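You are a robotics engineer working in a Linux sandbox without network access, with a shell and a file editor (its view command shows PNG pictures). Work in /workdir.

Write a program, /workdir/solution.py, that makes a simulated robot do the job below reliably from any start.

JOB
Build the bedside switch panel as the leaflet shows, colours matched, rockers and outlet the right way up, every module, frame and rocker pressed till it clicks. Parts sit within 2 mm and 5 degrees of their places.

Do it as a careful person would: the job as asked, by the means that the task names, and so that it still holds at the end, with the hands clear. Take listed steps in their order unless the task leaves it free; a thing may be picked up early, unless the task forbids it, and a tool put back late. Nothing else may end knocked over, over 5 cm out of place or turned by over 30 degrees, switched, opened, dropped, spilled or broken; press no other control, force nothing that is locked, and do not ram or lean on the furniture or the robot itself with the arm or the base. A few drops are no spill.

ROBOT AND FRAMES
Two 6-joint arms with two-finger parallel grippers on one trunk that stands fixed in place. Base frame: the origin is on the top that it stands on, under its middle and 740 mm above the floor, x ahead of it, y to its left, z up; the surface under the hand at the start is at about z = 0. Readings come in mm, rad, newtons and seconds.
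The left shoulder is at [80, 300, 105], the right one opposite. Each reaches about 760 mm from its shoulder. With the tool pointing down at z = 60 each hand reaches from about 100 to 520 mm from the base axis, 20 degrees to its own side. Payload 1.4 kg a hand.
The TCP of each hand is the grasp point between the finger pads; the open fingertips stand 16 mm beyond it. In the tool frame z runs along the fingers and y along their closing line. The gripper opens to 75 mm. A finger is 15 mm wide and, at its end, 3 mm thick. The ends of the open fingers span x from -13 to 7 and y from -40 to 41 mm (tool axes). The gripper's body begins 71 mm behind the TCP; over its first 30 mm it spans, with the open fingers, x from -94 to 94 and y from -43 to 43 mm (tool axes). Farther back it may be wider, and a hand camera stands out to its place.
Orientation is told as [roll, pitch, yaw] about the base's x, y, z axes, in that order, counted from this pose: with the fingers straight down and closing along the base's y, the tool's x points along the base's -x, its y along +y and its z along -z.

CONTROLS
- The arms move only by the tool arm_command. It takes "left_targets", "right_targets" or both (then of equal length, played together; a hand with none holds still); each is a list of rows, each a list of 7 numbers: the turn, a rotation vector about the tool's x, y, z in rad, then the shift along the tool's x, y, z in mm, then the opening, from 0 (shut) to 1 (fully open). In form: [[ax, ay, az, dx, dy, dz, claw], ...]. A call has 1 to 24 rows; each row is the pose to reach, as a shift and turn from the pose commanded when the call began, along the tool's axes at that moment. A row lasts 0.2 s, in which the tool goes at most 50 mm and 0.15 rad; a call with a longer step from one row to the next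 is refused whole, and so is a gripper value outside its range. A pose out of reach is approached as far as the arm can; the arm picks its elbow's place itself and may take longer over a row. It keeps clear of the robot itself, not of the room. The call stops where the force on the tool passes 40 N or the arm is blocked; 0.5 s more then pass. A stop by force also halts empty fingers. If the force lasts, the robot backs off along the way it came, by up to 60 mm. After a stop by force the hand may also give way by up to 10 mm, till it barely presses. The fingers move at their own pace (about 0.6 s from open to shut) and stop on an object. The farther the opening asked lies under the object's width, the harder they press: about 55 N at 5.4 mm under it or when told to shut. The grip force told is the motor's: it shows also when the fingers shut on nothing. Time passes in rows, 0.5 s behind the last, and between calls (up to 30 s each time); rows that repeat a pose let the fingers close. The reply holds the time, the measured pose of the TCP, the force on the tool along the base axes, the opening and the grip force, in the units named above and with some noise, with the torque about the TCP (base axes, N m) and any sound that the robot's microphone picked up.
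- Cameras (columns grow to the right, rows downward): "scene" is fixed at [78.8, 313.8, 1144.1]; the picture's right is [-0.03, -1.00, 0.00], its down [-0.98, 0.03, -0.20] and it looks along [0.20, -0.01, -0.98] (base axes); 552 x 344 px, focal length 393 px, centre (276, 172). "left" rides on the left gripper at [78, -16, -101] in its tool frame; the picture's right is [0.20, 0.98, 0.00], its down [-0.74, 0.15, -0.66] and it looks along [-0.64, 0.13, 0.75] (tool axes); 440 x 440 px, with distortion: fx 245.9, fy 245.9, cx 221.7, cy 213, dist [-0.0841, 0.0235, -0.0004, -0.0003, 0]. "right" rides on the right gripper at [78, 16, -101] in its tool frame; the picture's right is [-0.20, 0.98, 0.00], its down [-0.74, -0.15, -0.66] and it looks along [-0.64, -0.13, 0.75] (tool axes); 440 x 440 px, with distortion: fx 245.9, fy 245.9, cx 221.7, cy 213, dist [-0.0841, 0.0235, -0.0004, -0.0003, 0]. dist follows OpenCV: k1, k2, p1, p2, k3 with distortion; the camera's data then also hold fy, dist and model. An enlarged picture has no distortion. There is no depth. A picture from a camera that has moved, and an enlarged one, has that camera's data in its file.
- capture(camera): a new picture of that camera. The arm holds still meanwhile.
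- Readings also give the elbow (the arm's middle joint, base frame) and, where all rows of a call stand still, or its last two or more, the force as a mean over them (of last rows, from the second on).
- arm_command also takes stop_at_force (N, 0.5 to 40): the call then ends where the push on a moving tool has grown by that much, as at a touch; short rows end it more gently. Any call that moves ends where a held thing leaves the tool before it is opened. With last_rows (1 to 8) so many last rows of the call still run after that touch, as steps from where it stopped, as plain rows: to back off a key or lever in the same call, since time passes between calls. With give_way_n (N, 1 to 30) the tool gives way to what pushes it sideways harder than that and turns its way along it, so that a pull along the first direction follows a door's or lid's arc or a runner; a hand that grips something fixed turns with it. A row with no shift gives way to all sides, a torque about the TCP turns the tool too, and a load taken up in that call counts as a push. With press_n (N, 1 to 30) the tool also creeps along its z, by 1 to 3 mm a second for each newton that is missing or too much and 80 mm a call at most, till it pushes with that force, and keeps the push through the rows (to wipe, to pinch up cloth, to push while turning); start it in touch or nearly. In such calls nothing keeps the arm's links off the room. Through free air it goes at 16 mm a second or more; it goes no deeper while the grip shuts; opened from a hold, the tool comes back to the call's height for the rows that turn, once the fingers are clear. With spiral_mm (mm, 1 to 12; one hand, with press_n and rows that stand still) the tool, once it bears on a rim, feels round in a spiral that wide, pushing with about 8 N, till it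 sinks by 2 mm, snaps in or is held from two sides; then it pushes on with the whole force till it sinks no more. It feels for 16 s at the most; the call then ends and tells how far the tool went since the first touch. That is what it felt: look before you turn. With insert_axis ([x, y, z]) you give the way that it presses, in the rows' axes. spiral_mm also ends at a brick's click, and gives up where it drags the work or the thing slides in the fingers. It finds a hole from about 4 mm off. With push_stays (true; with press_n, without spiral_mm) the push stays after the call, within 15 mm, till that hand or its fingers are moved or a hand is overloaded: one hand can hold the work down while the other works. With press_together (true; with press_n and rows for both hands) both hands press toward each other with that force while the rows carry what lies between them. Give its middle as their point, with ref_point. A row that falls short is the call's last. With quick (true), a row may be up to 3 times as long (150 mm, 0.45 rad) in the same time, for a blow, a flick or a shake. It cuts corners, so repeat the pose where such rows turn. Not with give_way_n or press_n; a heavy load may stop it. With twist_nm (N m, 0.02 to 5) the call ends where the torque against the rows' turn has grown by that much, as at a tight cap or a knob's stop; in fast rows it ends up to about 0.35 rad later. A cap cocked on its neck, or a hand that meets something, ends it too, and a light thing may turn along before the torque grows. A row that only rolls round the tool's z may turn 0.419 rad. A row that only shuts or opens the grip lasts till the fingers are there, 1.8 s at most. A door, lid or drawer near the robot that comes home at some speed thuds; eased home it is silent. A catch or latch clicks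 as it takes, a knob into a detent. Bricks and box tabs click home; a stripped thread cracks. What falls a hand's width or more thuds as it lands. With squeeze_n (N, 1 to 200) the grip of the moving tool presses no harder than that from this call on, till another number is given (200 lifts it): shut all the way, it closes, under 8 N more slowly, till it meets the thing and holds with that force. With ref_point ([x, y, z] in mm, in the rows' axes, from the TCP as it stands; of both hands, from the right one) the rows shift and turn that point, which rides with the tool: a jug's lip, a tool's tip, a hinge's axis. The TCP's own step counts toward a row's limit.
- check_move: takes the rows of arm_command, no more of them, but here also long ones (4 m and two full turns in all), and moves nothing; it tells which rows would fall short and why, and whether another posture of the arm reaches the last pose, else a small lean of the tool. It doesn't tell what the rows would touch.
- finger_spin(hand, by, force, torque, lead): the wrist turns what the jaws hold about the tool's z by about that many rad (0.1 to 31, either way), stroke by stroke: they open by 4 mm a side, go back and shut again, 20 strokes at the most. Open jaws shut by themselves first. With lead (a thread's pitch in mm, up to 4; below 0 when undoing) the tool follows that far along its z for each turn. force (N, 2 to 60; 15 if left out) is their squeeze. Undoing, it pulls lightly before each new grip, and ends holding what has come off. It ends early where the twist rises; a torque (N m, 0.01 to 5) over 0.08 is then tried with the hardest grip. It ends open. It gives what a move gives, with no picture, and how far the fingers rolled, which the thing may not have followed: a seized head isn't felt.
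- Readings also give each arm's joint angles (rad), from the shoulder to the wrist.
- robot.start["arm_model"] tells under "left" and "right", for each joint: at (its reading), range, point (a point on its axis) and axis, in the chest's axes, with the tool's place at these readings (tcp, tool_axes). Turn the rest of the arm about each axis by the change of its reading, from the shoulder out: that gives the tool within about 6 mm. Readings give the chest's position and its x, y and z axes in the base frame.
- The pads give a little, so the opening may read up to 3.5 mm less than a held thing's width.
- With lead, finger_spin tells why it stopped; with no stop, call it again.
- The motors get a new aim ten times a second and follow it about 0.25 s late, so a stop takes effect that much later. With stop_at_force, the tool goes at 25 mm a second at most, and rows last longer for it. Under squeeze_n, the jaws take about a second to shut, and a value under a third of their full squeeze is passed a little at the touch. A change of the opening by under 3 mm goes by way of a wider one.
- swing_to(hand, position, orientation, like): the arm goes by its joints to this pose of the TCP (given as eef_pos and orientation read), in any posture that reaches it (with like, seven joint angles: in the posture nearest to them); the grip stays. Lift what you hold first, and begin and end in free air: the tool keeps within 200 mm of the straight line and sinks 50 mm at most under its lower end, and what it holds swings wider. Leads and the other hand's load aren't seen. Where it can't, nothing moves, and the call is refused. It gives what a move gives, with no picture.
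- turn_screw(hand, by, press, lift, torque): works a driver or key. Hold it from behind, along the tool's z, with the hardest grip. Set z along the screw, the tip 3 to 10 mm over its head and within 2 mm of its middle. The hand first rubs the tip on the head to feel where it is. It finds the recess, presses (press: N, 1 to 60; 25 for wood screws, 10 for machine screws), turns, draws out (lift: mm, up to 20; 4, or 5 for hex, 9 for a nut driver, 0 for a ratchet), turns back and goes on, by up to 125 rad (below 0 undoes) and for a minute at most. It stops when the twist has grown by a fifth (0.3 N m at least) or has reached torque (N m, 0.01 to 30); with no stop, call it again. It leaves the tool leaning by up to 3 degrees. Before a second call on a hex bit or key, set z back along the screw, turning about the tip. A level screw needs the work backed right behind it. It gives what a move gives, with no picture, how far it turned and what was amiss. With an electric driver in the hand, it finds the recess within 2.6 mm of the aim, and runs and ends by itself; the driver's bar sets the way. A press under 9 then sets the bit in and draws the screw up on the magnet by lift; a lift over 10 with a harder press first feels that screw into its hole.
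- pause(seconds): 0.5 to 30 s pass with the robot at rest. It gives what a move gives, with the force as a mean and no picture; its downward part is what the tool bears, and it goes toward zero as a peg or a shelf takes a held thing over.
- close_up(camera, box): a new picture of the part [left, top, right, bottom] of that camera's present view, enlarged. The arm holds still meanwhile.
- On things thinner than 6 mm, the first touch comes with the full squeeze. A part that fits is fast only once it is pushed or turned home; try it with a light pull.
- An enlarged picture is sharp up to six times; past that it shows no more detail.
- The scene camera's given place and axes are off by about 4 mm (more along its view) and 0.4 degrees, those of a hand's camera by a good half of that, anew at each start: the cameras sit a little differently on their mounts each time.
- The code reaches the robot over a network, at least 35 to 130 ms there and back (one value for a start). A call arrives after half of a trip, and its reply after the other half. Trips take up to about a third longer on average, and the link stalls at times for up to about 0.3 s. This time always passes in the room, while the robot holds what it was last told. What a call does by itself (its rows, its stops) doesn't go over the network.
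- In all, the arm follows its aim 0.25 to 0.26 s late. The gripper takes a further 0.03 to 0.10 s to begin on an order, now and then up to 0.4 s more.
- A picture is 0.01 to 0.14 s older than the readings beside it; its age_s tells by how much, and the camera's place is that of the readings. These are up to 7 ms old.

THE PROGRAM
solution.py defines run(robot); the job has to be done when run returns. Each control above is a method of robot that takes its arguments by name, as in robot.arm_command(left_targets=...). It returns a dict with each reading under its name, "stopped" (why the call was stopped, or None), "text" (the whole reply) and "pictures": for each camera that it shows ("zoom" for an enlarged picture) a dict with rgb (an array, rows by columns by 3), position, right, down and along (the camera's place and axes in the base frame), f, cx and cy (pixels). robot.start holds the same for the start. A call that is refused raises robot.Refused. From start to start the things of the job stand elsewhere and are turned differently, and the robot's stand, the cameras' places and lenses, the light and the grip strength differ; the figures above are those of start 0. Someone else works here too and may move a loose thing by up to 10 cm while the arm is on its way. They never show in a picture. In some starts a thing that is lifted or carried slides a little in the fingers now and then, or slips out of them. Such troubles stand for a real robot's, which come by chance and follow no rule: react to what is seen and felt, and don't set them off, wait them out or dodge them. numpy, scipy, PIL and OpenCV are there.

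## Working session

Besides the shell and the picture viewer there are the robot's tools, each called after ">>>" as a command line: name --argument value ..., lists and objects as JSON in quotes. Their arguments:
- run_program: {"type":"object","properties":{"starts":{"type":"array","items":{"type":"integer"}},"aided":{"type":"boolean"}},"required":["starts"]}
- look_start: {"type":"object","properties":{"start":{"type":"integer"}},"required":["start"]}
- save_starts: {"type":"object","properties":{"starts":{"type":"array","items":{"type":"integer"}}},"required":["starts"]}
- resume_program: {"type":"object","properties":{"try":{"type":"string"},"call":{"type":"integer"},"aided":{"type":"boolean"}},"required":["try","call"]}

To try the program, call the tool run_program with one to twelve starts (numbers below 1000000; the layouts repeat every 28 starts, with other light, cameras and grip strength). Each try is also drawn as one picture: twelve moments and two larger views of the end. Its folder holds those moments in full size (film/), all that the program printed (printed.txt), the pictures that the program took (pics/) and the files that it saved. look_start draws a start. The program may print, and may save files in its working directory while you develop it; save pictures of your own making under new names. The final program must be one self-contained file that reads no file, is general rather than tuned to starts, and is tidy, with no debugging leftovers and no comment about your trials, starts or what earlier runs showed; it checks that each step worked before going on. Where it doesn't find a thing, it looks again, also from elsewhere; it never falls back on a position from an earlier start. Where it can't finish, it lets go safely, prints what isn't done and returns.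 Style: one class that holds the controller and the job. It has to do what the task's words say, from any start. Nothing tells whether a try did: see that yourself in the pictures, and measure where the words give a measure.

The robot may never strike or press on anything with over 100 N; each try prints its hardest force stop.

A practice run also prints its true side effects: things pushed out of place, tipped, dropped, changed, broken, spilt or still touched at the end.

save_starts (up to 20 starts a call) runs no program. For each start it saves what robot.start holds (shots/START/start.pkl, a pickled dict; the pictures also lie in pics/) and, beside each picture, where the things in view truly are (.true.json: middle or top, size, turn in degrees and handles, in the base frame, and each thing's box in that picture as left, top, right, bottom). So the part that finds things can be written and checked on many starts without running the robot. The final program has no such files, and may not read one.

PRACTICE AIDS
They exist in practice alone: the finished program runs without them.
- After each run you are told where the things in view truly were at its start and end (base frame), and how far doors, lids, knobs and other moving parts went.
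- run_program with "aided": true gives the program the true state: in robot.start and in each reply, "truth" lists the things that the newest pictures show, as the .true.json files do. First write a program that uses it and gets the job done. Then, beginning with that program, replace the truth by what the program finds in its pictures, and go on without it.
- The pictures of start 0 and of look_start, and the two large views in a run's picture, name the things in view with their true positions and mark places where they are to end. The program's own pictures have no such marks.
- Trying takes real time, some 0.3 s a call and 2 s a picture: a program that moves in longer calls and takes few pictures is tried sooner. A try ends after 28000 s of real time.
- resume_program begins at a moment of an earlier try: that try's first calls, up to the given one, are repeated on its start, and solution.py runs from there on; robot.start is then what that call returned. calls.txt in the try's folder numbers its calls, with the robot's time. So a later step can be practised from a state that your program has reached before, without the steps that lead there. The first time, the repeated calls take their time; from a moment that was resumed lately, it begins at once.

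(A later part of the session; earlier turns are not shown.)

```bash
cd /workdir && wc -l src/*.py && cat src/p1*.py src/p2*.py
```

```text
  217 src/p1.py
  241 src/p2.py
  270 src/p3.py
  270 src/p4.py
  259 src/p5.py
  371 src/p6.py
 1628 total
"""Builds the bedside switch panel: six modules, four cover frames, five rockers.

Lengths are in mm, angles in rad, forces in N. A pose is a 4 x 4 matrix in the base frame. A part's
own frame has its origin in the middle of its underside, y toward the panel's upper edge and z up.
"""
import re
from contextlib import suppress
from functools import lru_cache
from itertools import product
from types import SimpleNamespace as Record

import cv2
import numpy as np
from numpy.linalg import inv, norm
from scipy.linalg import block_diag
from scipy.spatial import ConvexHull
from scipy.spatial.transform import Rotation

# ---------------------------------------------------------------------------------------- geometry

QUARTER = np.pi / 2
UP = np.array([0.0, 0.0, 1.0])


def rx(a):
    c, s = np.cos(a), np.sin(a)
    return np.array([[1, 0, 0], [0, c, -s], [0, s, c]])


def ry(a):
    c, s = np.cos(a), np.sin(a)
    return np.array([[c, 0, s], [0, 1, 0], [-s, 0, c]])


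def rz(a):
    c, s = np.cos(a), np.sin(a)
    return np.array([[c, -s, 0], [s, c, 0], [0, 0, 1]])


def unit(a):
    return a / np.maximum(norm(a, axis=-1, keepdims=True), 1e-9)


def pose(turn=None, place=(0, 0, 0)):
    T = np.eye(4)
    T[:3, 3] = place
    if turn is not None:
        T[:3, :3] = turn
    return T


def flat(x, y, yaw=0.0, z=0.0):
    """The pose of something that stands upright."""
    return pose(rz(yaw), (x, y, z))


def yaw_of(T):
    return np.arctan2(T[1, 0] - T[0, 1], T[0, 0] + T[1, 1])


def lean_of(T):
    """The angle between a pose's z axis and the vertical, up or down."""
    return np.arccos(min(abs(T[2, 2]), 1))


def lifted(T, height):
    return pose(place=height * UP) @ T


def apply(T, points):
    return np.asarray(points, float) @ T[:3, :3].T + T[:3, 3]


def nudge(T, step):
    """T shifted by step[:3] and turned about its origin by step[3:], both in the outer frame."""
    return pose(Rotation.from_rotvec(step[3:]).as_matrix() @ T[:3, :3], T[:3, 3] + step[:3])


def gap(A, B):
    """The step that nudges A onto B."""
    return np.r_[B[:3, 3] - A[:3, 3], Rotation.from_matrix(B[:3, :3] @ A[:3, :3].T).as_rotvec()]


def spread(T, shift, turn, pivot=None):
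    """Covariance of a step of T: deviations along and about T's own axes, turning about pivot."""
    K = np.kron(np.eye(2), T[:3, :3])
    if pivot is not None:
        K[:3, 3:] = np.cross(T[:3, :3].T, T[:3, 3] - pivot).T
    return K @ np.diag(np.r_[np.ones(3) * shift, np.ones(3) * turn] ** 2) @ K.T


# -------------------------------------------------------------------------------------- kinematics

HANDS = ("left", "right")
SIDE = {"left": 1, "right": -1}
ROOT = {hand: np.array([60.0, 300.0 * SIDE[hand], 105.0]) for hand in HANDS}
DOWN = np.diag([-1.0, 1.0, -1.0])
UPPER_ARM, FOREARM, WRIST = 264.0, np.array([245.0, 0.0, 60.0]), 74.0
TOOL = np.array([44.0, 0.0, 166.3])
LOWEST = np.array([-2.58, -1.535, 0.035 - QUARTER, -1.535 - QUARTER, -1.535, -2.059])
HIGHEST = np.array([2.58, 2.059, 3.054 - QUARTER, 1.535 - QUARTER, 1.535, 2.059])
STIFFNESS = np.array([80.0, 80.0, 80.0, 10.0, 10.0, 10.0]) * 1000  # N mm / rad
STRAIGHT = np.arctan2(FOREARM[2], FOREARM[0]) - QUARTER  # the elbow's angle when stretched
OPEN = 75.0
TIP = np.array([[-3.7, 0.0, 15.5], [6.8, 0.0, 15.5]])  # the corners of a fingertip
PAD = np.array([0.5, 0.0, 12.0])  # the point between the fingers by which parts are held


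def chain(hand, q, shift=0.0):
    """Forward kinematics: a point on each joint's axis, the axes, and the tool's pose."""
    yaw = rz(q[0])
    upper, fore, wrist = (yaw @ ry(a) for a in np.cumsum(q[1:4]))
    tool = wrist @ rx(q[4]) @ rz(q[5]) @ DOWN
    links = [ROOT[hand] + shift, 20 * yaw[:, 0], UPPER_ARM * upper[:, 2], fore @ FOREARM,
             -WRIST * wrist[:, 2], np.zeros(3)]
    points = np.cumsum(links, axis=0)
    axes = np.array([UP, yaw[:, 1], yaw[:, 1], yaw[:, 1], wrist[:, 0], -tool[:, 2]])
    return Record(points=points, axes=axes, tool=pose(tool, points[5] + tool @ TOOL))


def solve(hand, T):
    """Inverse kinematics with the elbow up; None where the pose is too far away."""
    w = T[:3, 3] - T[:3, :3] @ TOOL - ROOT[hand]
    yaw = np.arctan2(w[1], w[0])
    M = rz(-yaw) @ T[:3, :3] @ DOWN
    pitch = np.arctan2(M[0, 2], M[2, 2])
    r, z = np.hypot(w[0], w[1]) - 20 + WRIST * np.sin(pitch), w[2] + WRIST * np.cos(pitch)
    c = (UPPER_ARM ** 2 + r * r + z * z - FOREARM @ FOREARM) / (2 * UPPER_ARM * np.hypot(r, z))
    if abs(c) > 1:
        return None
    shoulder = QUARTER - np.arctan2(z, r) - np.arccos(c)
    fore = STRAIGHT + QUARTER - np.arctan2(z - UPPER_ARM * np.cos(shoulder),
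                                           r - UPPER_ARM * np.sin(shoulder))
    return np.array([yaw, shoulder, fore - shoulder, pitch - fore,
                     np.arcsin(np.clip(-M[1, 2], -1, 1)), np.arctan2(M[1, 0], M[1, 1])])


def slack(q):
    """How far the nearest joint is from its end, or the elbow from being too straight."""
    return -1.0 if q is None else min((q - LOWEST).min(), (HIGHEST - q).min(), q[2] - STRAIGHT - 0.2)


def yielding(hand, q, point):
    """How far the joints' aim must lie beyond q for the tool to bear down on a point with one newton."""
    arm = chain(hand, q)
    return -np.cross(arm.axes, point - arm.points)[:, 2] / STIFFNESS


def gravity_load(hand, q):
    """The arm's own weight on its shoulder and elbow, in N m, less that of a middling posture."""
    arm = chain(hand, q)
    p = arm.points
    centres = np.array([(p[1] + p[2]) / 2, (p[2] + p[3]) / 2, (p[3] + p[4]) / 2, p[4],
                        p[4] + 70 * arm.tool[:3, 2]])
    weights = np.array([1.2, 1.0, 0.45, 0.4, 0.8]) * 9.81e-3
    out = rz(q[0])[:, 0]
    return np.array([weights @ (centres - p[1]) @ out - 7.0, weights[1:] @ (centres[1:] - p[2]) @ out - 5.0])


def sensitivity(hand, q, point):
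    """How six joint offsets, two compliances and a shift of the whole arm move what it holds at a point."""
    arm = chain(hand, q)
    J = np.c_[np.cross(arm.axes, point - arm.points), arm.axes].T
    return np.c_[J, J[:, 1:3] * gravity_load(hand, q), np.eye(6, 3)]


def arm_doubt(hand):
    """The covariance of these errors. Amid the work they leave the TCP within millimetres of its reading."""
    T = pose(DOWN, (400, ROOT[hand][1], 110))
    K = np.diag(np.r_[np.radians([1.5, 1.3, 1.3, 3.0, 3.0, 3.0, 0.1, 0.2]), 3, 3, 3])
    K[8:, :8] = -sensitivity(hand, solve(hand, T), T[:3, 3])[:3, :8] @ K[:8, :8]
    return K @ K.T


def finger_edges(width):
    """Cross-sections of both fingers in the tool frame, from the tip to the root."""
    rows = [(13.4, -3.7, 0.0, 6.8, 1.7), (2.0, -14.5, 0.0, 6.9, 3.9), (-13.9, -29.1, 0.8, 6.8, 6.8),
            (-42.0, -53.7, 2.4, 7.2, 18.3), (-64.0, -72.0, 2.4, 7.2, 28.0)]
    return np.array([[[(x, side * (width / 2 + y), z) for x, y in
                       ((far, inner), (near, inner), (near, outer), (far, outer))]
                      for z, far, inner, near, outer in rows] for side in (-1, 1)])


@lru_cache(maxsize=None)
def hand_balls(hand, width):
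    """Balls (x, y, z, radius) in the tool frame that outline the gripper and its camera."""
    rings = finger_edges(width)[:, :4]
    fingers = np.concatenate([rings, (rings[:, 1:] + rings[:, :-1]) / 2], axis=1)[:, :, 2:].reshape(-1, 3)
    balls = [(*p, 2) for p in fingers]
    for side in (-1, 1):
        balls += [(x, side * (width / 2 + 16), -54, 11) for x in (-83, -55, -27, 0)]
        balls += [(x, side * 35, -72, 11) for x in (-83, -40, 0)]
    return np.array(balls + [(-44, 0, -105, 34), (88, -16 * SIDE[hand], -106, 20),
                             (45, -8 * SIDE[hand], -115, 8)], float)


def arm_balls(arm, tool_balls):
    """Balls that outline the wrist with what it carries, the base with the upper arm, and the forearm."""
    p, across, out = arm.points, arm.axes[3], arm.axes[4]
    around = np.arange(6) * np.pi / 3
    motor = p[4] + 82 * out + 25 * (np.outer(np.cos(around), across) + np.outer(np.sin(around), np.cross(out, across)))
    wrist = np.r_[np.c_[apply(arm.tool, tool_balls[:, :3]), tool_balls[:, 3]], np.c_[motor, np.full(6, 11)],
                  np.c_[[p[3], p[4], p[4] + 55 * out], np.full(3, 34)]]
    upper = np.c_[np.r_[np.linspace(p[0] - 90 * UP, p[0], 4), np.linspace(p[1], p[2], 8)], [42] * 4 + [62] + [42] * 7]
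    return wrist, upper, np.c_[np.linspace(p[2], p[3], 8), np.full(8, 34)]


def ball_distance(a, b):
    return (norm(a[:, None, :3] - b[:, :3], axis=2) - a[:, 3:] - b[:, 3]).min()


def block_distance(balls, T, size):
    """The least distance between balls and a block of this size that stands at pose T."""
    inside = np.abs(apply(inv(T), balls[:, :3]) - size[2] / 2 * UP) - np.asarray(size) / 2
    return (norm(np.maximum(inside, 0), axis=1) + np.minimum(inside.max(axis=1), 0) - balls[:, 3]).min()


# ------------------------------------------------------------------------------ shapes of the kit

COLOURS = {"wood": (128, 87, 50), "steel": (135, 130, 115), "base": (85, 28, 18),
           "cream": (195, 180, 135), "white": (200, 185, 155), "black": (28, 22, 16),
           "red": (175, 45, 32), "green": (62, 120, 55), "blue": (60, 90, 130),
           "yellow": (190, 135, 28), "grey": (92, 88, 76), "finger": (42, 36, 30)}
MATERIALS = list(COLOURS)
LOG_COLOURS = np.log(np.array(list(COLOURS.values())) + 8.0)

BOX_SIZE = (380.0, 120.0, 52.0)
PLATE = 52.0
GANGS = (-129.0, -43.0, 43.0, 129.0)
SLOTS = {"red": GANGS[0] - 11.4, "green": GANGS[0] + 11.4, "blue": GANGS[1] - 11.4,
         "yellow": GANGS[1] + 11.4, "grey": GANGS[2], "outlet": GANGS[3]}


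def rect(x, y, width, length, turn=0.0):
    corners = np.array([[-1, -1], [1, -1], [1, 1], [-1, 1]]) * [width / 2, length / 2]
    return corners @ rz(turn)[:2, :2].T + [x, y]


def prism(outline, bottom, top, colour, rounding=0.0):
    """A convex solid: its bounding planes and its edges. With top == bottom it is a print."""
    low = np.c_[outline, np.full(len(outline), bottom)]
    high = np.c_[outline, np.full(len(outline), max(top, bottom + 0.05))]
    after = np.roll(np.arange(len(low)), -1)
    normals = unit(np.cross(high[after] - high, UP))
    planes = np.r_[np.c_[normals, -(normals * high).sum(axis=1)],
                   [(0, 0, 1, -high[0, 2]), (0, 0, -1, bottom)]]
    edges = list(zip(high, high[after], normals + UP))
    if top > bottom:
        edges += zip(low, low[after], normals - UP)
        edges += zip(low[after], high[after], normals + normals[after])
    return Record(planes=planes, colour=MATERIALS.index(colour),
                  edges=[(a, b, -0.29 * rounding * out) for a, b, out in edges])


def convex(points, colour, edges=()):
    return Record(planes=np.unique(ConvexHull(points).equations.round(5), axis=0), corners=points,
                  colour=MATERIALS.index(colour), edges=[(a, b, np.zeros(3)) for a, b in edges])


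def shape(solids):
    """Solids packed for ray casting, with points along their edges one millimetre apart."""
    rows = [np.r_[a + t * unit(b - a), unit(b - a), inset] for solid in solids
            for a, b, inset in solid.edges for t in np.arange(1.2, norm(b - a) - 1.0)]
    rows = np.array(rows).reshape(-1, 9)
    return Record(planes=np.concatenate([s.planes for s in solids]),
                  counts=[len(s.planes) for s in solids], colours=np.array([s.colour for s in solids]),
                  points=rows[:, :3], tangents=rows[:, 3:6], insets=rows[:, 6:])


def joined(placed):
    """One shape from several (shape, pose) pairs."""
    def gather(pick):
        return np.concatenate([pick(m, T) for m, T in placed])
    return Record(planes=gather(lambda m, T: m.planes @ inv(T)), counts=gather(lambda m, T: m.counts),
                  colours=gather(lambda m, T: m.colours), points=gather(lambda m, T: apply(T, m.points)),
                  tangents=gather(lambda m, T: m.tangents @ T[:3, :3].T),
                  insets=gather(lambda m, T: m.insets @ T[:3, :3].T))


def cast(scene, origin, targets):
    """Depth, material and surface normal where rays toward the targets meet a shape."""
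    planes, first = scene.planes, np.r_[0, np.cumsum(scene.counts)[:-1]]
    slope = unit(targets - origin) @ planes[:, :3].T
    slope[np.abs(slope) < 1e-9] = 1e-9
    t = -(planes[:, :3] @ origin + planes[:, 3]) / slope
    inward = np.where(slope < 0, t, -1e9)
    enter = np.maximum.reduceat(inward, first, axis=1)
    leave = np.minimum.reduceat(np.where(slope > 0, t, 1e9), first, axis=1)
    enter = np.where((enter < leave) & (enter > 0), enter, 1e6)
    depth = enter.min(axis=1)
    face = np.abs(inward - depth[:, None]).argmin(axis=1)
    return depth, np.where(depth < 1e6, scene.colours[enter.argmin(axis=1)], 0), planes[face, :3]


def skin(model, size, step, least=0.0):
    """A shape and a margin of table, seen from above: for each material its points and its weight."""
    x, y = (np.arange(step / 2, side / 2 + 8, step) for side in size[:2])
    grid = np.stack(np.meshgrid(np.r_[-x, x], np.r_[-y, y], 0), axis=-1).reshape(-1, 3)
    depth, materials, _ = cast(model, 1e5 * UP, grid)
    grid[:, 2] = np.where(materials > 0, 1e5 - depth, size[2] - 4)
    shares = np.bincount(materials) / len(grid)
    weights = np.minimum(shares, 0.1) * (shares > least)
    return [(material, grid[materials == material], weight / weights.sum())
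            for material, weight in enumerate(weights) if weight]


def surface(model, size):
    """Points spread evenly over the outside of a shape, from its middle, with their materials and normals."""
    middle, step, rows = size[2] / 2 * UP, max(size) / 12, []
    ticks = [(np.arange(count) + 0.5 - count / 2) * side / count for side in size for count in [round(side / step)]]
    for axis in np.r_[np.eye(3), -np.eye(3)]:
        grid = np.stack(np.meshgrid(*[[0] if a else t for a, t in zip(axis, ticks)]), axis=-1).reshape(-1, 3)
        depth, materials, normals = cast(model, 1e5 * axis, grid + middle)
        rows.append(np.c_[1e5 * axis + depth[:, None] * unit(grid + middle - 1e5 * axis) - middle,
                          normals, materials][materials > 0])
    rows = np.concatenate(rows)
    return Record(points=rows[:, :3], normals=rows[:, 3:6], materials=rows[:, 6].astype(int))


def box_shape():
    length, width, base, hole = 346.4, 88.2, 20.0, 40.5
    holes = [(x, 42.3 if x in GANGS else 19.7) for x in SLOTS.values()]
    cuts = [-length / 2] + [x + side * w / 2 for x, w in holes for side in (-1, 1)] + [length / 2]
    solids = [prism(rect(0, side * (width + hole) / 4, length, (width - hole) / 2), base, PLATE, "steel", 0.3)
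              for side in (-1, 1)]
    solids += [prism(rect((a + b) / 2, 0, b - a, hole), base, PLATE, "steel", 0.3)
               for a, b in zip(cuts[::2], cuts[1::2])]
    solids += [prism(rect(x, 0, w, hole), base, PLATE - 27, "steel") for x, w in holes]
    solids += [prism(rect(x, -31.5, 15.75, 8.75), PLATE, PLATE, colour)
               for colour, x in SLOTS.items() if colour in COLOURS]
    return shape(solids + [prism(rect(0, 0, 378.5, 119), 0, base, "base", 1.5),
                           prism(rect(0, -52, 101, 11.8), base, base, "cream")])


def module_shape(colour, width):
    return shape([prism(rect(0, 0, width - 4, 39.4), 0, 24, "black"),
                  prism(rect(0, 0, width, 45), 24, 32, colour, 0.6),
                  prism(rect(0, 0, 10.2, 24.3), 32, 36, "white", 0.6)])


def outlet_shape():
    slots = ((6.35, 11, 0), (-6.35, 11, 0), (0, -2, 0), (7, -13, 0.525), (-7, -13, -0.525))
    return shape([prism(rect(0, 0, 41, 39.4), 0, 24, "black"), prism(rect(0, 0, 45, 45), 24, 37, "cream", 0.6)]
                 + [prism(rect(x, y, 2, 7, turn), 37, 37, "black") for x, y, turn in slots])


def frame_shape():
    outer, inner = rect(0, 0, 84, 84), rect(0, 0, 46, 46)
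    return shape([prism(np.array([outer[k - 1], outer[k], inner[k], inner[k - 1]]), 0, 12, "cream", 1.0)
                  for k in range(4)])


def rocker_shape(colour, width):
    return shape([prism(rect(0, 0, width, 44), 0, 10, "cream", 0.4),
                  prism(rect(0, 9.9, width - 3, 21.5), 10.55, 10.55, colour),
                  prism(rect(0, 0, 11.3, 24.8), -0.05, -0.05, "white")])


def hand_solids(width):
    """The gripper as convex solids in the tool frame; only the fingers' front parts have edges."""
    solids = [convex(np.array([(x, y, z) for x in (-80, 7) for y in (-44, 44) for z in (-64, -100)]), "finger")]
    for rings in finger_edges(width):
        for k, (a, b) in enumerate(zip(rings, rings[1:])):
            edges = [(a[0], b[0]), (a[2], b[2])] * (k < 3) + [(a[0], a[1]), (a[1], a[2])] * (k == 0)
            solids.append(convex(np.r_[a, b], "finger", edges))
    return solids


# grip: the height on a part at which the fingers take it; span: their distance when they press it.
KINDS = {"module": dict(grip=27.0, span=31.0), "frame": dict(grip=7.0, span=63.0), "rocker": dict(grip=5.4, span=22.0)}
# A part's turn when it lies on each of its faces, and the flips that it takes from there to stand upright.
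STANCES = np.array([np.eye(3), ry(QUARTER), ry(-QUARTER), rx(QUARTER), rx(-QUARTER), rx(np.pi)])
FLIPS = (0, 1, 1, 1, 1, 2)
TILTS = (0.0, 0.2, -0.2, 0.4, -0.4, 0.55, -0.55, 0.7, 0.85, -0.7)  # of the fingers, about their closing line
SKEWS = [(yaw, roll) for roll in (0, 0.25, -0.25) for yaw in (0, 0.25, -0.25, 0.5, -0.5, 0.8, -0.8)]


def finger_pose(turn, tilt, height, offset=0.0):
    """The tool over a part's middle, or beside it along the closing line, with its tips at this height."""
    R = rz(turn * QUARTER) @ ry(-tilt) @ DOWN
    x, y, _ = R @ ([0, offset, 0] - PAD)
    return pose(R, (x, y, height - (TIP @ R.T)[:, 2].min()))


def resting(part, R, x, y):
    """The pose of a part that touches the table with this turn, its middle over (x, y)."""
    return pose(R, (*((x, y) - R[:2] @ part.middle), -(part.corners @ R[2]).min()))


def levelled(part, T):
    """The pose nearest to T in which a part lies flat on one of its faces."""
    stance = max(part.stances, key=lambda stance: stance[2] @ T[2, :3])
    R = rz(yaw_of(T[:3, :3] @ stance.T)) @ stance
    return pose(R, apply(T, part.middle) - R @ part.middle)


def landings(part, grip):
    """How a part can be set down with the tool at pose grip on it, the fewest flips from upright first.

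    Where the hand would meet the table, the part is let go leaning a little and drops onto its face.
    """
    balls = hand_balls("left", OPEN)
    balls = balls[balls[:, 3] > 2]
    centres, options = apply(grip, balls[:, :3]), []
    for flips, stance in zip(FLIPS, part.stances):
        if abs(stance[2] @ grip[:3, 1]) < 0.45 and stance[2] @ grip[:3, 2] < -0.3:
            for lean in (0, 0.1, -0.1, 0.18, -0.18, 0.26, -0.26):
                R = stance @ Rotation.from_rotvec(lean * grip[:3, 1]).as_matrix()
                if (centres @ R[2] - balls[:, 3]).min() - (part.corners @ R[2]).min() > 7:
                    options.append(Record(flips=flips, stance=stance, turn=R))
                    break
    return options


def grasps(part):
    """The tool's poses on a part for each of its stances, with the flips that are left after setting it down."""
    found = []
    for stance, turn, tilt in product(part.stances, range(4), TILTS):
        closing = np.abs(rz(turn * QUARTER)[:, 1] @ stance)
        point = part.middle if closing[2] > 0.5 else part.grip * UP
        width, offsets = (19, (-32.5, 32.5)) if part.kind == "frame" else (round(closing @ part.size), (0,))
        for offset in offsets:
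            T = pose(stance.T, point) @ finger_pose(turn, tilt, -1.0, offset)
            found.append(Record(T=T, width=width, flips=min((way.flips for way in landings(part, T)), default=3)))
    return found


def make_part(name, kind, model, size, face, seat, turns, heights):
    """face: the height of the face that is pressed; seat: its pose in the box; turns: the quarter turns
    that leave it the same; heights: those above its seat at which it is clear of its neighbours, at
    which it would catch on a rim, and at which it comes to rest in the fingers."""
    part = Record(name=name, kind=kind, shape=model, size=size, face=face, seat=seat, turns=turns, **KINDS[kind],
                  **dict(zip(("entry", "rim", "rest"), heights)), stances=STANCES[:1 if kind == "frame" else 6],
                  middle=size[2] / 2 * UP, corners=np.array(list(product((-0.5, 0.5), (-0.5, 0.5), (0, 1)))) * size,
                  skin=skin(model, size, 1.0 if name == "outlet" else 2.0), surface=surface(model, size),
                  pose=None, sighting=None, last_seen=None, tried=[], box=None, presses=0, placed=False, seated=False)
    part.grasps = grasps(part)
    return part


def kit():
    """The parts in the leaflet's order."""
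    switches = [(colour, 45.0 if x in GANGS else 22.0, x, colour in ("green", "yellow"))
                for colour, x in SLOTS.items() if colour != "outlet"]
    parts = [make_part(f"{colour} module", "module", module_shape(colour, width), (width, 45, 36), 32,
                       flat(x, 0, 0, PLATE - 24), (0, 2), (31 if second else 24, 24, 8))
             for colour, width, x, second in switches]
    parts += [make_part("outlet", "module", outlet_shape(), (45, 45, 37), 37,
                        flat(SLOTS["outlet"], 0, 0, PLATE - 24), (0,), (24, 24, 8))]
    parts += [make_part(f"frame {k + 1}", "frame", frame_shape(), (84, 84, 12), 12,
                        flat(x, 0, 0, PLATE), (0, 1, 2, 3), (13, 13, 7) if x == SLOTS["outlet"] else (13, 8, 2))
              for k, x in enumerate(GANGS)]
    parts += [make_part(f"{colour} rocker", "rocker", rocker_shape(colour, width), (width, 44, 10), 10,
                        flat(x, 0, 0, PLATE + 8), (0,), (10, 9, 0) if second else (4, 6, 0))
              for colour, width, x, second in switches]
    return parts
```

```bash
cd /workdir && cat src/p3*.py
```

```text
# ------------------------------------------------------------------------------------------ vision

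def camera_pose(picture):
    axes = np.array([picture["right"], picture["down"], picture["along"]], float).T
    return pose(Rotation.from_matrix(axes).as_matrix(), picture["position"])


def make_view(picture, T):
    """A picture with its lens data, taken from pose T."""
    rgb = np.asarray(picture["rgb"], np.float32)
    return Record(T=T, f=picture["f"], centre=np.array([picture["cx"], picture["cy"]]) - 0.5,
                  k=np.array(picture.get("dist", (0, 0)))[:2], rgb=rgb,
                  image=cv2.GaussianBlur(rgb, (0, 0), 0.7), size=np.array(rgb.shape[1::-1]))


def project(view, points):
    X = (points - view.T[:3, 3]) @ view.T[:3, :3]
    x = X[..., :2] / np.maximum(X[..., 2:], 1)
    r2 = np.minimum((x * x).sum(axis=-1, keepdims=True), 3)
    return x * (1 + view.k[0] * r2 + view.k[1] * r2 * r2) * view.f + view.centre


def within(view, pixels, border):
    return ((pixels > border) & (pixels < view.size - 1 - border)).all(axis=-1)


def sample(image, pixels):
    maps = pixels.astype(np.float32).reshape(len(pixels), -1, 2)
    values = cv2.remap(image, maps[..., 0], maps[..., 1], cv2.INTER_LINEAR, borderMode=cv2.BORDER_REPLICATE)
    return values.reshape(pixels.shape[:-1] + image.shape[2:])


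def thinned(items, limit):
    return items[np.linspace(0, len(items) - 1, limit).astype(int)] if len(items) > limit else items


def visible_edges(view, model, T, others, limit):
    """The model's edge points that should show, the way across each, the colour step there, their length."""
    scene, eye = joined([(model, T)] + others), view.T[:3, 3]
    points = apply(T, model.points)
    inside = np.flatnonzero(within(view, project(view, points), 4))
    index = thinned(inside, 4 * limit)
    spacing = len(inside) / max(len(index), 1)
    index = index[cast(scene, eye, points[index])[0] > norm(points[index] - eye, axis=1) - 0.3]
    points, tangents = points[index], model.tangents[index] @ T[:3, :3].T
    rays = unit(points - eye)
    across = unit(np.cross(tangents, rays))
    depth_a, colour_a, normal_a = cast(scene, eye, points + 0.4 * across)
    depth_b, colour_b, normal_b = cast(scene, eye, points - 0.4 * across)
    real = (colour_a != colour_b) | ((normal_a * normal_b).sum(axis=1) < 0.9) | (np.abs(depth_a - depth_b) > 5)
    real &= np.abs((tangents * rays).sum(axis=1)) < 0.95
    keep = thinned(np.flatnonzero(real), limit)
    return index[keep], across[keep], LOG_COLOURS[colour_a[keep]] - LOG_COLOURS[colour_b[keep]], real.sum() * spacing


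def edge_candidates(view, pixels, normals, contrast, reach):
    """Offsets and weights of the likeliest edges along each normal, given the colour step expected."""
    steps = np.arange(-reach - 1, reach + 1.01, 0.5)
    sideways = np.array([-1.5, 0, 1.5])[:, None] * np.c_[-normals[:, 1], normals[:, 0]][:, None, None]
    colour = sample(view.image, (pixels[:, None] + steps[:, None] * normals[:, None])[:, :, None] + sideways)
    colour = colour.mean(axis=2)
    change = (colour[:, 4:] - colour[:, :-4]) / (cv2.blur(colour, (13, 1)) + 14)[:, 2:-2]
    light, light_step = change.mean(axis=2), contrast.mean(axis=1, keepdims=True)
    hue_step = contrast - light_step
    trust = np.clip(norm(hue_step, axis=1, keepdims=True) / 0.35, 0, 1)
    hue = ((change - light[..., None]) * unit(hue_step)[:, None]).sum(axis=2)
    contrary = (light * light_step < 0) & (np.abs(light_step) > 0.9)
    strength = np.maximum(np.abs(light) * np.where(contrary, 0.15, 1 - 0.6 * trust) + 2 * trust * hue, 0)
    sharp = np.maximum(strength - 0.5 * cv2.blur(strength, (17, 1)), 0)[:, 1:-1]
    before, here, after = strength[:, :-2], strength[:, 1:-1], strength[:, 2:]
    weights = ((here > before) & (here >= after)) * sharp ** 2 / (sharp ** 2 + 0.05 ** 2)
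    weights *= 0.6 + 0.4 * sharp / (sharp + 0.25)
    offsets = steps[3:-3] + 0.25 * np.clip((before - after) / np.minimum(before - 2 * here + after, -1e-9), -2, 2)
    best = np.argsort(-weights, axis=1)[:, :8]
    return np.take_along_axis(offsets, best, axis=1), np.take_along_axis(weights, best, axis=1)


def fit(view, model, guess, covariance, others=(), rounds=3, limit=500):
    """Lays a shape's edges on those in the picture, starting from an uncertain guess of its pose.

    Gives the pose, its covariance, and a score: about the share of the edges that were found.
    """
    T, prior, doubt, random = guess, inv(covariance), covariance, np.random.default_rng(0)
    for stage in range(rounds):
        index, across, contrast, length = visible_edges(view, model, T, list(others), limit)
        if len(index) < 15:
            return Record(T=guess, covariance=covariance, score=0.0, length=0.0)
        points = apply(T, model.points[index] + model.insets[index])
        pixels = project(view, points)
        along = unit(project(view, points + 0.2 * model.tangents[index] @ T[:3, :3].T) - pixels)
        normals = np.c_[-along[:, 1], along[:, 0]]
        normals *= np.sign(((project(view, points + 0.2 * across) - pixels) * normals).sum(axis=1))[:, None]
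        slope = np.stack([((project(view, points + 0.1 * e) - pixels) * normals).sum(axis=1) / 0.1
                          for e in np.eye(3)], axis=1)
        J = np.c_[slope, np.cross(points - T[:3, 3], slope)]
        scatter = np.sqrt(((J @ doubt) * J).sum(axis=1))
        reach = int(np.clip(2.5 * np.percentile(scatter, 80) + 3, 5, 60))
        offsets, weights = edge_candidates(view, pixels, normals, contrast, reach)
        steps, widths = np.zeros((1, 6)), (1.2, 1.0, 0.8, 0.8, 0.8)
        if stage < rounds - 1:
            width = max(1.2, 0.3 * np.median(scatter))
            steps = np.r_[steps, random.multivariate_normal(np.zeros(6), doubt, 300 if stage else 1500)]
            grid = np.arange(-reach, reach + 0.01, 0.5)
            field = (weights[:, None] * np.exp(-0.5 * ((grid[:, None] - offsets[:, None]) / width) ** 2)).max(axis=2)
            cells = np.rint((J @ steps.T + reach) * 2).astype(int).clip(0, len(grid) - 1)
            steps = steps[np.argsort(-np.take_along_axis(field, cells, axis=1).sum(axis=0))[:4 if stage else 12]]
            widths = np.r_[np.geomspace(1.5 * width, 0.8, 8), 0.8, 0.8]
        pull, share, results = gap(T, guess), min(1.0, 40 / len(index)), []
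        for step in steps:
            for width in widths:
                match = weights * np.exp(-0.5 * ((offsets - (J @ step)[:, None]) / width) ** 2)
                vote = match / (match.sum(axis=1, keepdims=True) + 0.12) * share / width ** 2
                information = (J.T * vote.sum(axis=1)) @ J
                step = np.linalg.solve(information + prior, J.T @ (vote * offsets).sum(axis=1) + prior @ pull)
            found = match.max(axis=1)
            results.append((found.mean() - 0.004 * (step - pull) @ prior @ (step - pull), step, information, found))
        _, step, information, found = max(results, key=lambda result: result[0])
        T, doubt = nudge(T, step), inv(prior + information * (0.3 if stage else 0.02))
    return Record(T=T, covariance=inv(prior + information), score=found.mean(), length=length, found=found,
                  pixels=pixels + normals * (J @ step)[:, None])


def hidden_by(view, solids):
    """A mask of the pixels that these convex solids may cover."""
    mask = np.zeros(view.size[::-1], np.float32)
    for solid in solids:
        outline = cv2.convexHull(np.rint(project(view, solid.corners)).astype(np.int32))
        cv2.fillConvexPoly(mask, outline, 1.0)
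        cv2.polylines(mask, [outline], True, 1.0, int(view.f / 25))
    return mask


def in_sight(view, points):
    """Which points show in the picture, clear of the hand."""
    ahead = (points - view.T[:3, 3]) @ view.T[:3, 2] > 1
    pixels = project(view, points)
    return ahead & within(view, pixels, 1) & (sample(view.hidden, pixels) < 0.5)


def features(rgb):
    """Redness, blueness and brightness, all as logarithms."""
    logs = np.log(np.asarray(rgb, np.float32) + 8)
    return np.stack([logs[..., 0] - logs[..., 1], logs[..., 2] - logs[..., 1], logs.mean(axis=-1)], axis=-1)


def tones(view):
    """For each pixel, how well each material explains its colour next to that of the wood around."""
    seen, wood = features(cv2.GaussianBlur(view.rgb, (0, 0), 0.5)), features(COLOURS["wood"])
    hue = wood[:2]
    for width in (0.15, 0.1, 0.08, 0.07):
        wooden = np.exp(-0.5 * (((seen[..., :2] - hue) / width) ** 2).sum(axis=2)) * (1 - view.hidden) + 1e-9
        hue = np.tensordot(wooden, seen[..., :2]) / wooden.sum()
    small = cv2.resize(np.dstack([seen * wooden[..., None], wooden]), None, fx=0.25, fy=0.25,
                       interpolation=cv2.INTER_AREA)
    near = cv2.GaussianBlur(small, (0, 0), 3 * view.f / view.T[2, 3]) + 0.03 * small.mean(axis=(0, 1))
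    seen = np.moveaxis(seen - cv2.resize(near[..., :3] / near[..., 3:], tuple(view.size)) + wood, 2, 0).copy()
    misfits = []
    for name, colour in COLOURS.items():
        shades = [features(np.add(colour, paler * np.subtract(COLOURS["white"], colour)))
                  for paler in ((0, 0.15, 0.3) if name in SLOTS or name == "base" else (0,))]
        widths = (0.11, 0.11, {"wood": 0.5, "steel": 1.0}.get(name, 0.3))
        misfits.append(np.min([sum(((seen[k] - shade[k]) / widths[k]) ** 2 for k in range(3)) for shade in shades], 0))
    likely = (1 + (np.array(misfits) - np.min(misfits, axis=0)) / 4) ** -2
    likely[0] = np.maximum(likely[0], 0.6 * likely[MATERIALS.index("black")])
    return likely


def likeness(view, part, T):
    """The correlation between the pattern on a part's face and the picture, were the part at pose T."""
    points = np.concatenate([points for _, points, _ in part.skin])
    expected = np.concatenate([[list(COLOURS.values())[material]] * len(points) for material, points, _ in part.skin])
    face = (np.abs(points[:, :2]) < np.array(part.size[:2]) / 2 - 2).all(axis=1) & in_sight(view, apply(T, points))
    if face.sum() < 40:
        return 0.0
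    seen = sample(view.image, project(view, apply(T, points[face])))
    a, b = (features(rgb) * [2, 2, 1] for rgb in (expected[face], seen))
    a, b = a - a.mean(axis=0), b - b.mean(axis=0)
    return (a * b).sum() / (norm(a) * norm(b) + 1e-6)


def candidates(view, patches, cell, yaws, count, y, reach):
    """The upright poses on the table at which a thing's colours fit the picture best, with their scores."""
    height = np.concatenate([points[:, 2] for material, points, _ in patches if material]).mean()
    xs, ys = np.arange(30, 650, cell), y + np.arange(-reach, reach, cell)
    grid = np.stack(np.meshgrid(xs, ys, height), axis=-1)[:, :, 0]
    half = int(max(norm(points[:, :2], axis=1).max() for _, points, _ in patches) / cell) + 2
    clear = in_sight(view, grid).astype(np.float32)
    left, top, width, length = cv2.boundingRect(cv2.dilate(clear, np.ones((half, half))).astype(np.uint8))
    if not width:
        return []
    grid, clear = grid[top:top + length, left:left + width], clear[top:top + length, left:left + width]
    maps = [sample(view.tones[material], project(view, grid)) * clear for material, _, _ in patches]
    scores = np.ones((len(yaws),) + clear.shape, np.float32)
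    for score, yaw in zip(scores, yaws):
        for likely, (_, points, weight) in zip(maps, patches):
            row, column = np.rint(points @ rz(yaw).T / cell).astype(int).T[[1, 0]] + half
            kernel = np.zeros((2 * half + 1,) * 2, np.float32)
            np.add.at(kernel, (row, column), 1 / len(points))
            fitting, shown = (cv2.filter2D(m, -1, kernel, borderType=cv2.BORDER_CONSTANT) for m in (likely, clear))
            score *= ((fitting + 0.01) / (shown + 0.15)) ** weight
    best, found = scores.max(axis=0), []
    for _ in range(count):
        at = np.unravel_index(best.argmax(), best.shape)
        found.append((best[at], flat(*grid[at][:2], yaws[scores[:, at[0], at[1]].argmax()])))
        best[norm(grid - grid[at], axis=2) < 30] = 0
    return found


def stray_poses(view, part, scene, near, reach, count):
    """The poses, lying any way up on the known scene around a place, in which a part best explains the
    colours that the scene doesn't, but for those of bulky things. A population of guesses is bred toward them."""
    def cells(points):
        index = np.rint((points[..., :2] - grid[0, 0, :2]) / cell).astype(int).clip(0, len(grid) - 1)
        return index[..., 1], index[..., 0]

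    def rate(turns, places):
        """Lowers each guess onto the scene; gives its score."""
        points = part.surface.points @ turns.transpose(0, 2, 1) + places[:, None]
        rise = (relief[cells(points)] - points[..., 2]).max(axis=1)
        places[:, 2] += rise
        rays = points + rise[:, None, None] * UP - eye
        distance, at = norm(rays, axis=2), cells(eye + rays * (near[2] - eye[2]) / rays[..., 2:])
        facing = -((part.surface.normals @ turns.transpose(0, 2, 1)) * rays).sum(axis=2) / distance
        shown = np.maximum(facing, 0) * (distance < depth[at] + 4)
        return ((shown * evidence[(part.surface.materials, *at)]).mean(axis=1)
                - 0.004 * (places[:, 2] - relief[cells(places)]) - 0.1 * (norm(places - near, axis=1) / reach) ** 2)

    def fittest(turns, places, scores, count, apart):
        """The best guesses that differ from each other in place or in the way they lie."""
        scores, chosen = scores.copy(), []
        while len(chosen) < count and scores.max() > -np.inf:
            k = scores.argmax()
            chosen.append(k)
            alike = np.abs((turns[:, :, 0] * turns[k, :, 0]).sum(axis=1)) > (0.8 if part.kind != "frame" else -1)
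            scores[(norm(places - places[k], axis=1) < apart) & (turns[:, 2] @ turns[k, 2] > 0.9) & alike] = -np.inf
        return turns[chosen], places[chosen]

    def shaken(turns, angle):
        steps = random.normal(0, angle, (len(turns), 3)) * random.random((len(turns), 1))
        return Rotation.from_rotvec(steps).as_matrix() @ turns

    cell, eye, random = reach / 80, view.T[:3, 3], np.random.default_rng(0)
    steps = np.arange(-80, 81) * cell
    grid = near + np.stack(np.meshgrid(steps, steps, 0), axis=-1)[:, :, 0]
    depth, behind = np.array([cast(scene, eye, row)[:2] for row in grid]).swapaxes(0, 1)
    relief = np.maximum([1e5 - cast(scene, near * [1, 1, 0] + 1e5 * UP, row)[0] for row in grid], 0)
    relief = cv2.erode(relief, np.ones((3, 3)))
    likely = np.log([sample(tone, project(view, grid)) + 0.03 for tone in view.tones])
    evidence = likely - np.take_along_axis(likely, behind[None].astype(int), axis=0)
    hidden = np.pad(~in_sight(view, grid[1:-1, 1:-1]), 1, constant_values=True)
    strange = cv2.morphologyEx(((evidence.max(axis=0) > 1) | hidden).astype(np.float32), cv2.MORPH_CLOSE, np.ones((3, 3)))
    window = (int((part.size[1] + 30) / cell),) * 2
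    bulky = cv2.dilate((cv2.blur(strange, window) > 0.9).astype(np.uint8), np.ones(window))
    evidence *= ~hidden * np.where(bulky, 0.3, 1)
    odd = cv2.blur(evidence[np.unique(part.surface.materials)].max(axis=0), (5, 5)).clip(0) ** 2 + 1e-6
    odd *= np.exp(-2 * (norm(grid - near, axis=2) / reach) ** 2)
    rays = unit(grid - eye).reshape(-1, 3)
    ground = eye + rays * np.minimum(depth.ravel(), -eye[2] / rays[:, 2])[:, None] - rays * part.middle[2]
    places = ground[random.choice(odd.size, 3000, p=odd.ravel() / odd.sum())]
    turns = Rotation.from_rotvec(random.uniform(-np.pi, np.pi, (3000, 1)) * UP).as_matrix()
    turns = shaken(turns @ part.stances[random.integers(len(part.stances), size=3000)], 0.4)
    places -= np.einsum("nij,nj->ni", turns, random.choice(part.surface.points, 3000))
    for step in np.geomspace(1, 0.2, 10):
        turns, places = (np.repeat(a, 25, axis=0) for a in fittest(turns, places, rate(turns, places), 40, 15))
        child = np.arange(len(turns)) % 25 > 0
        turns[child] = shaken(turns[child], 0.5 * step)
        places[child] += random.normal(0, 6 * step, (child.sum(), 3))
    return [pose(R, place - R @ part.middle) for R, place in zip(*fittest(turns, places, rate(turns, places), count, 15))]
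```

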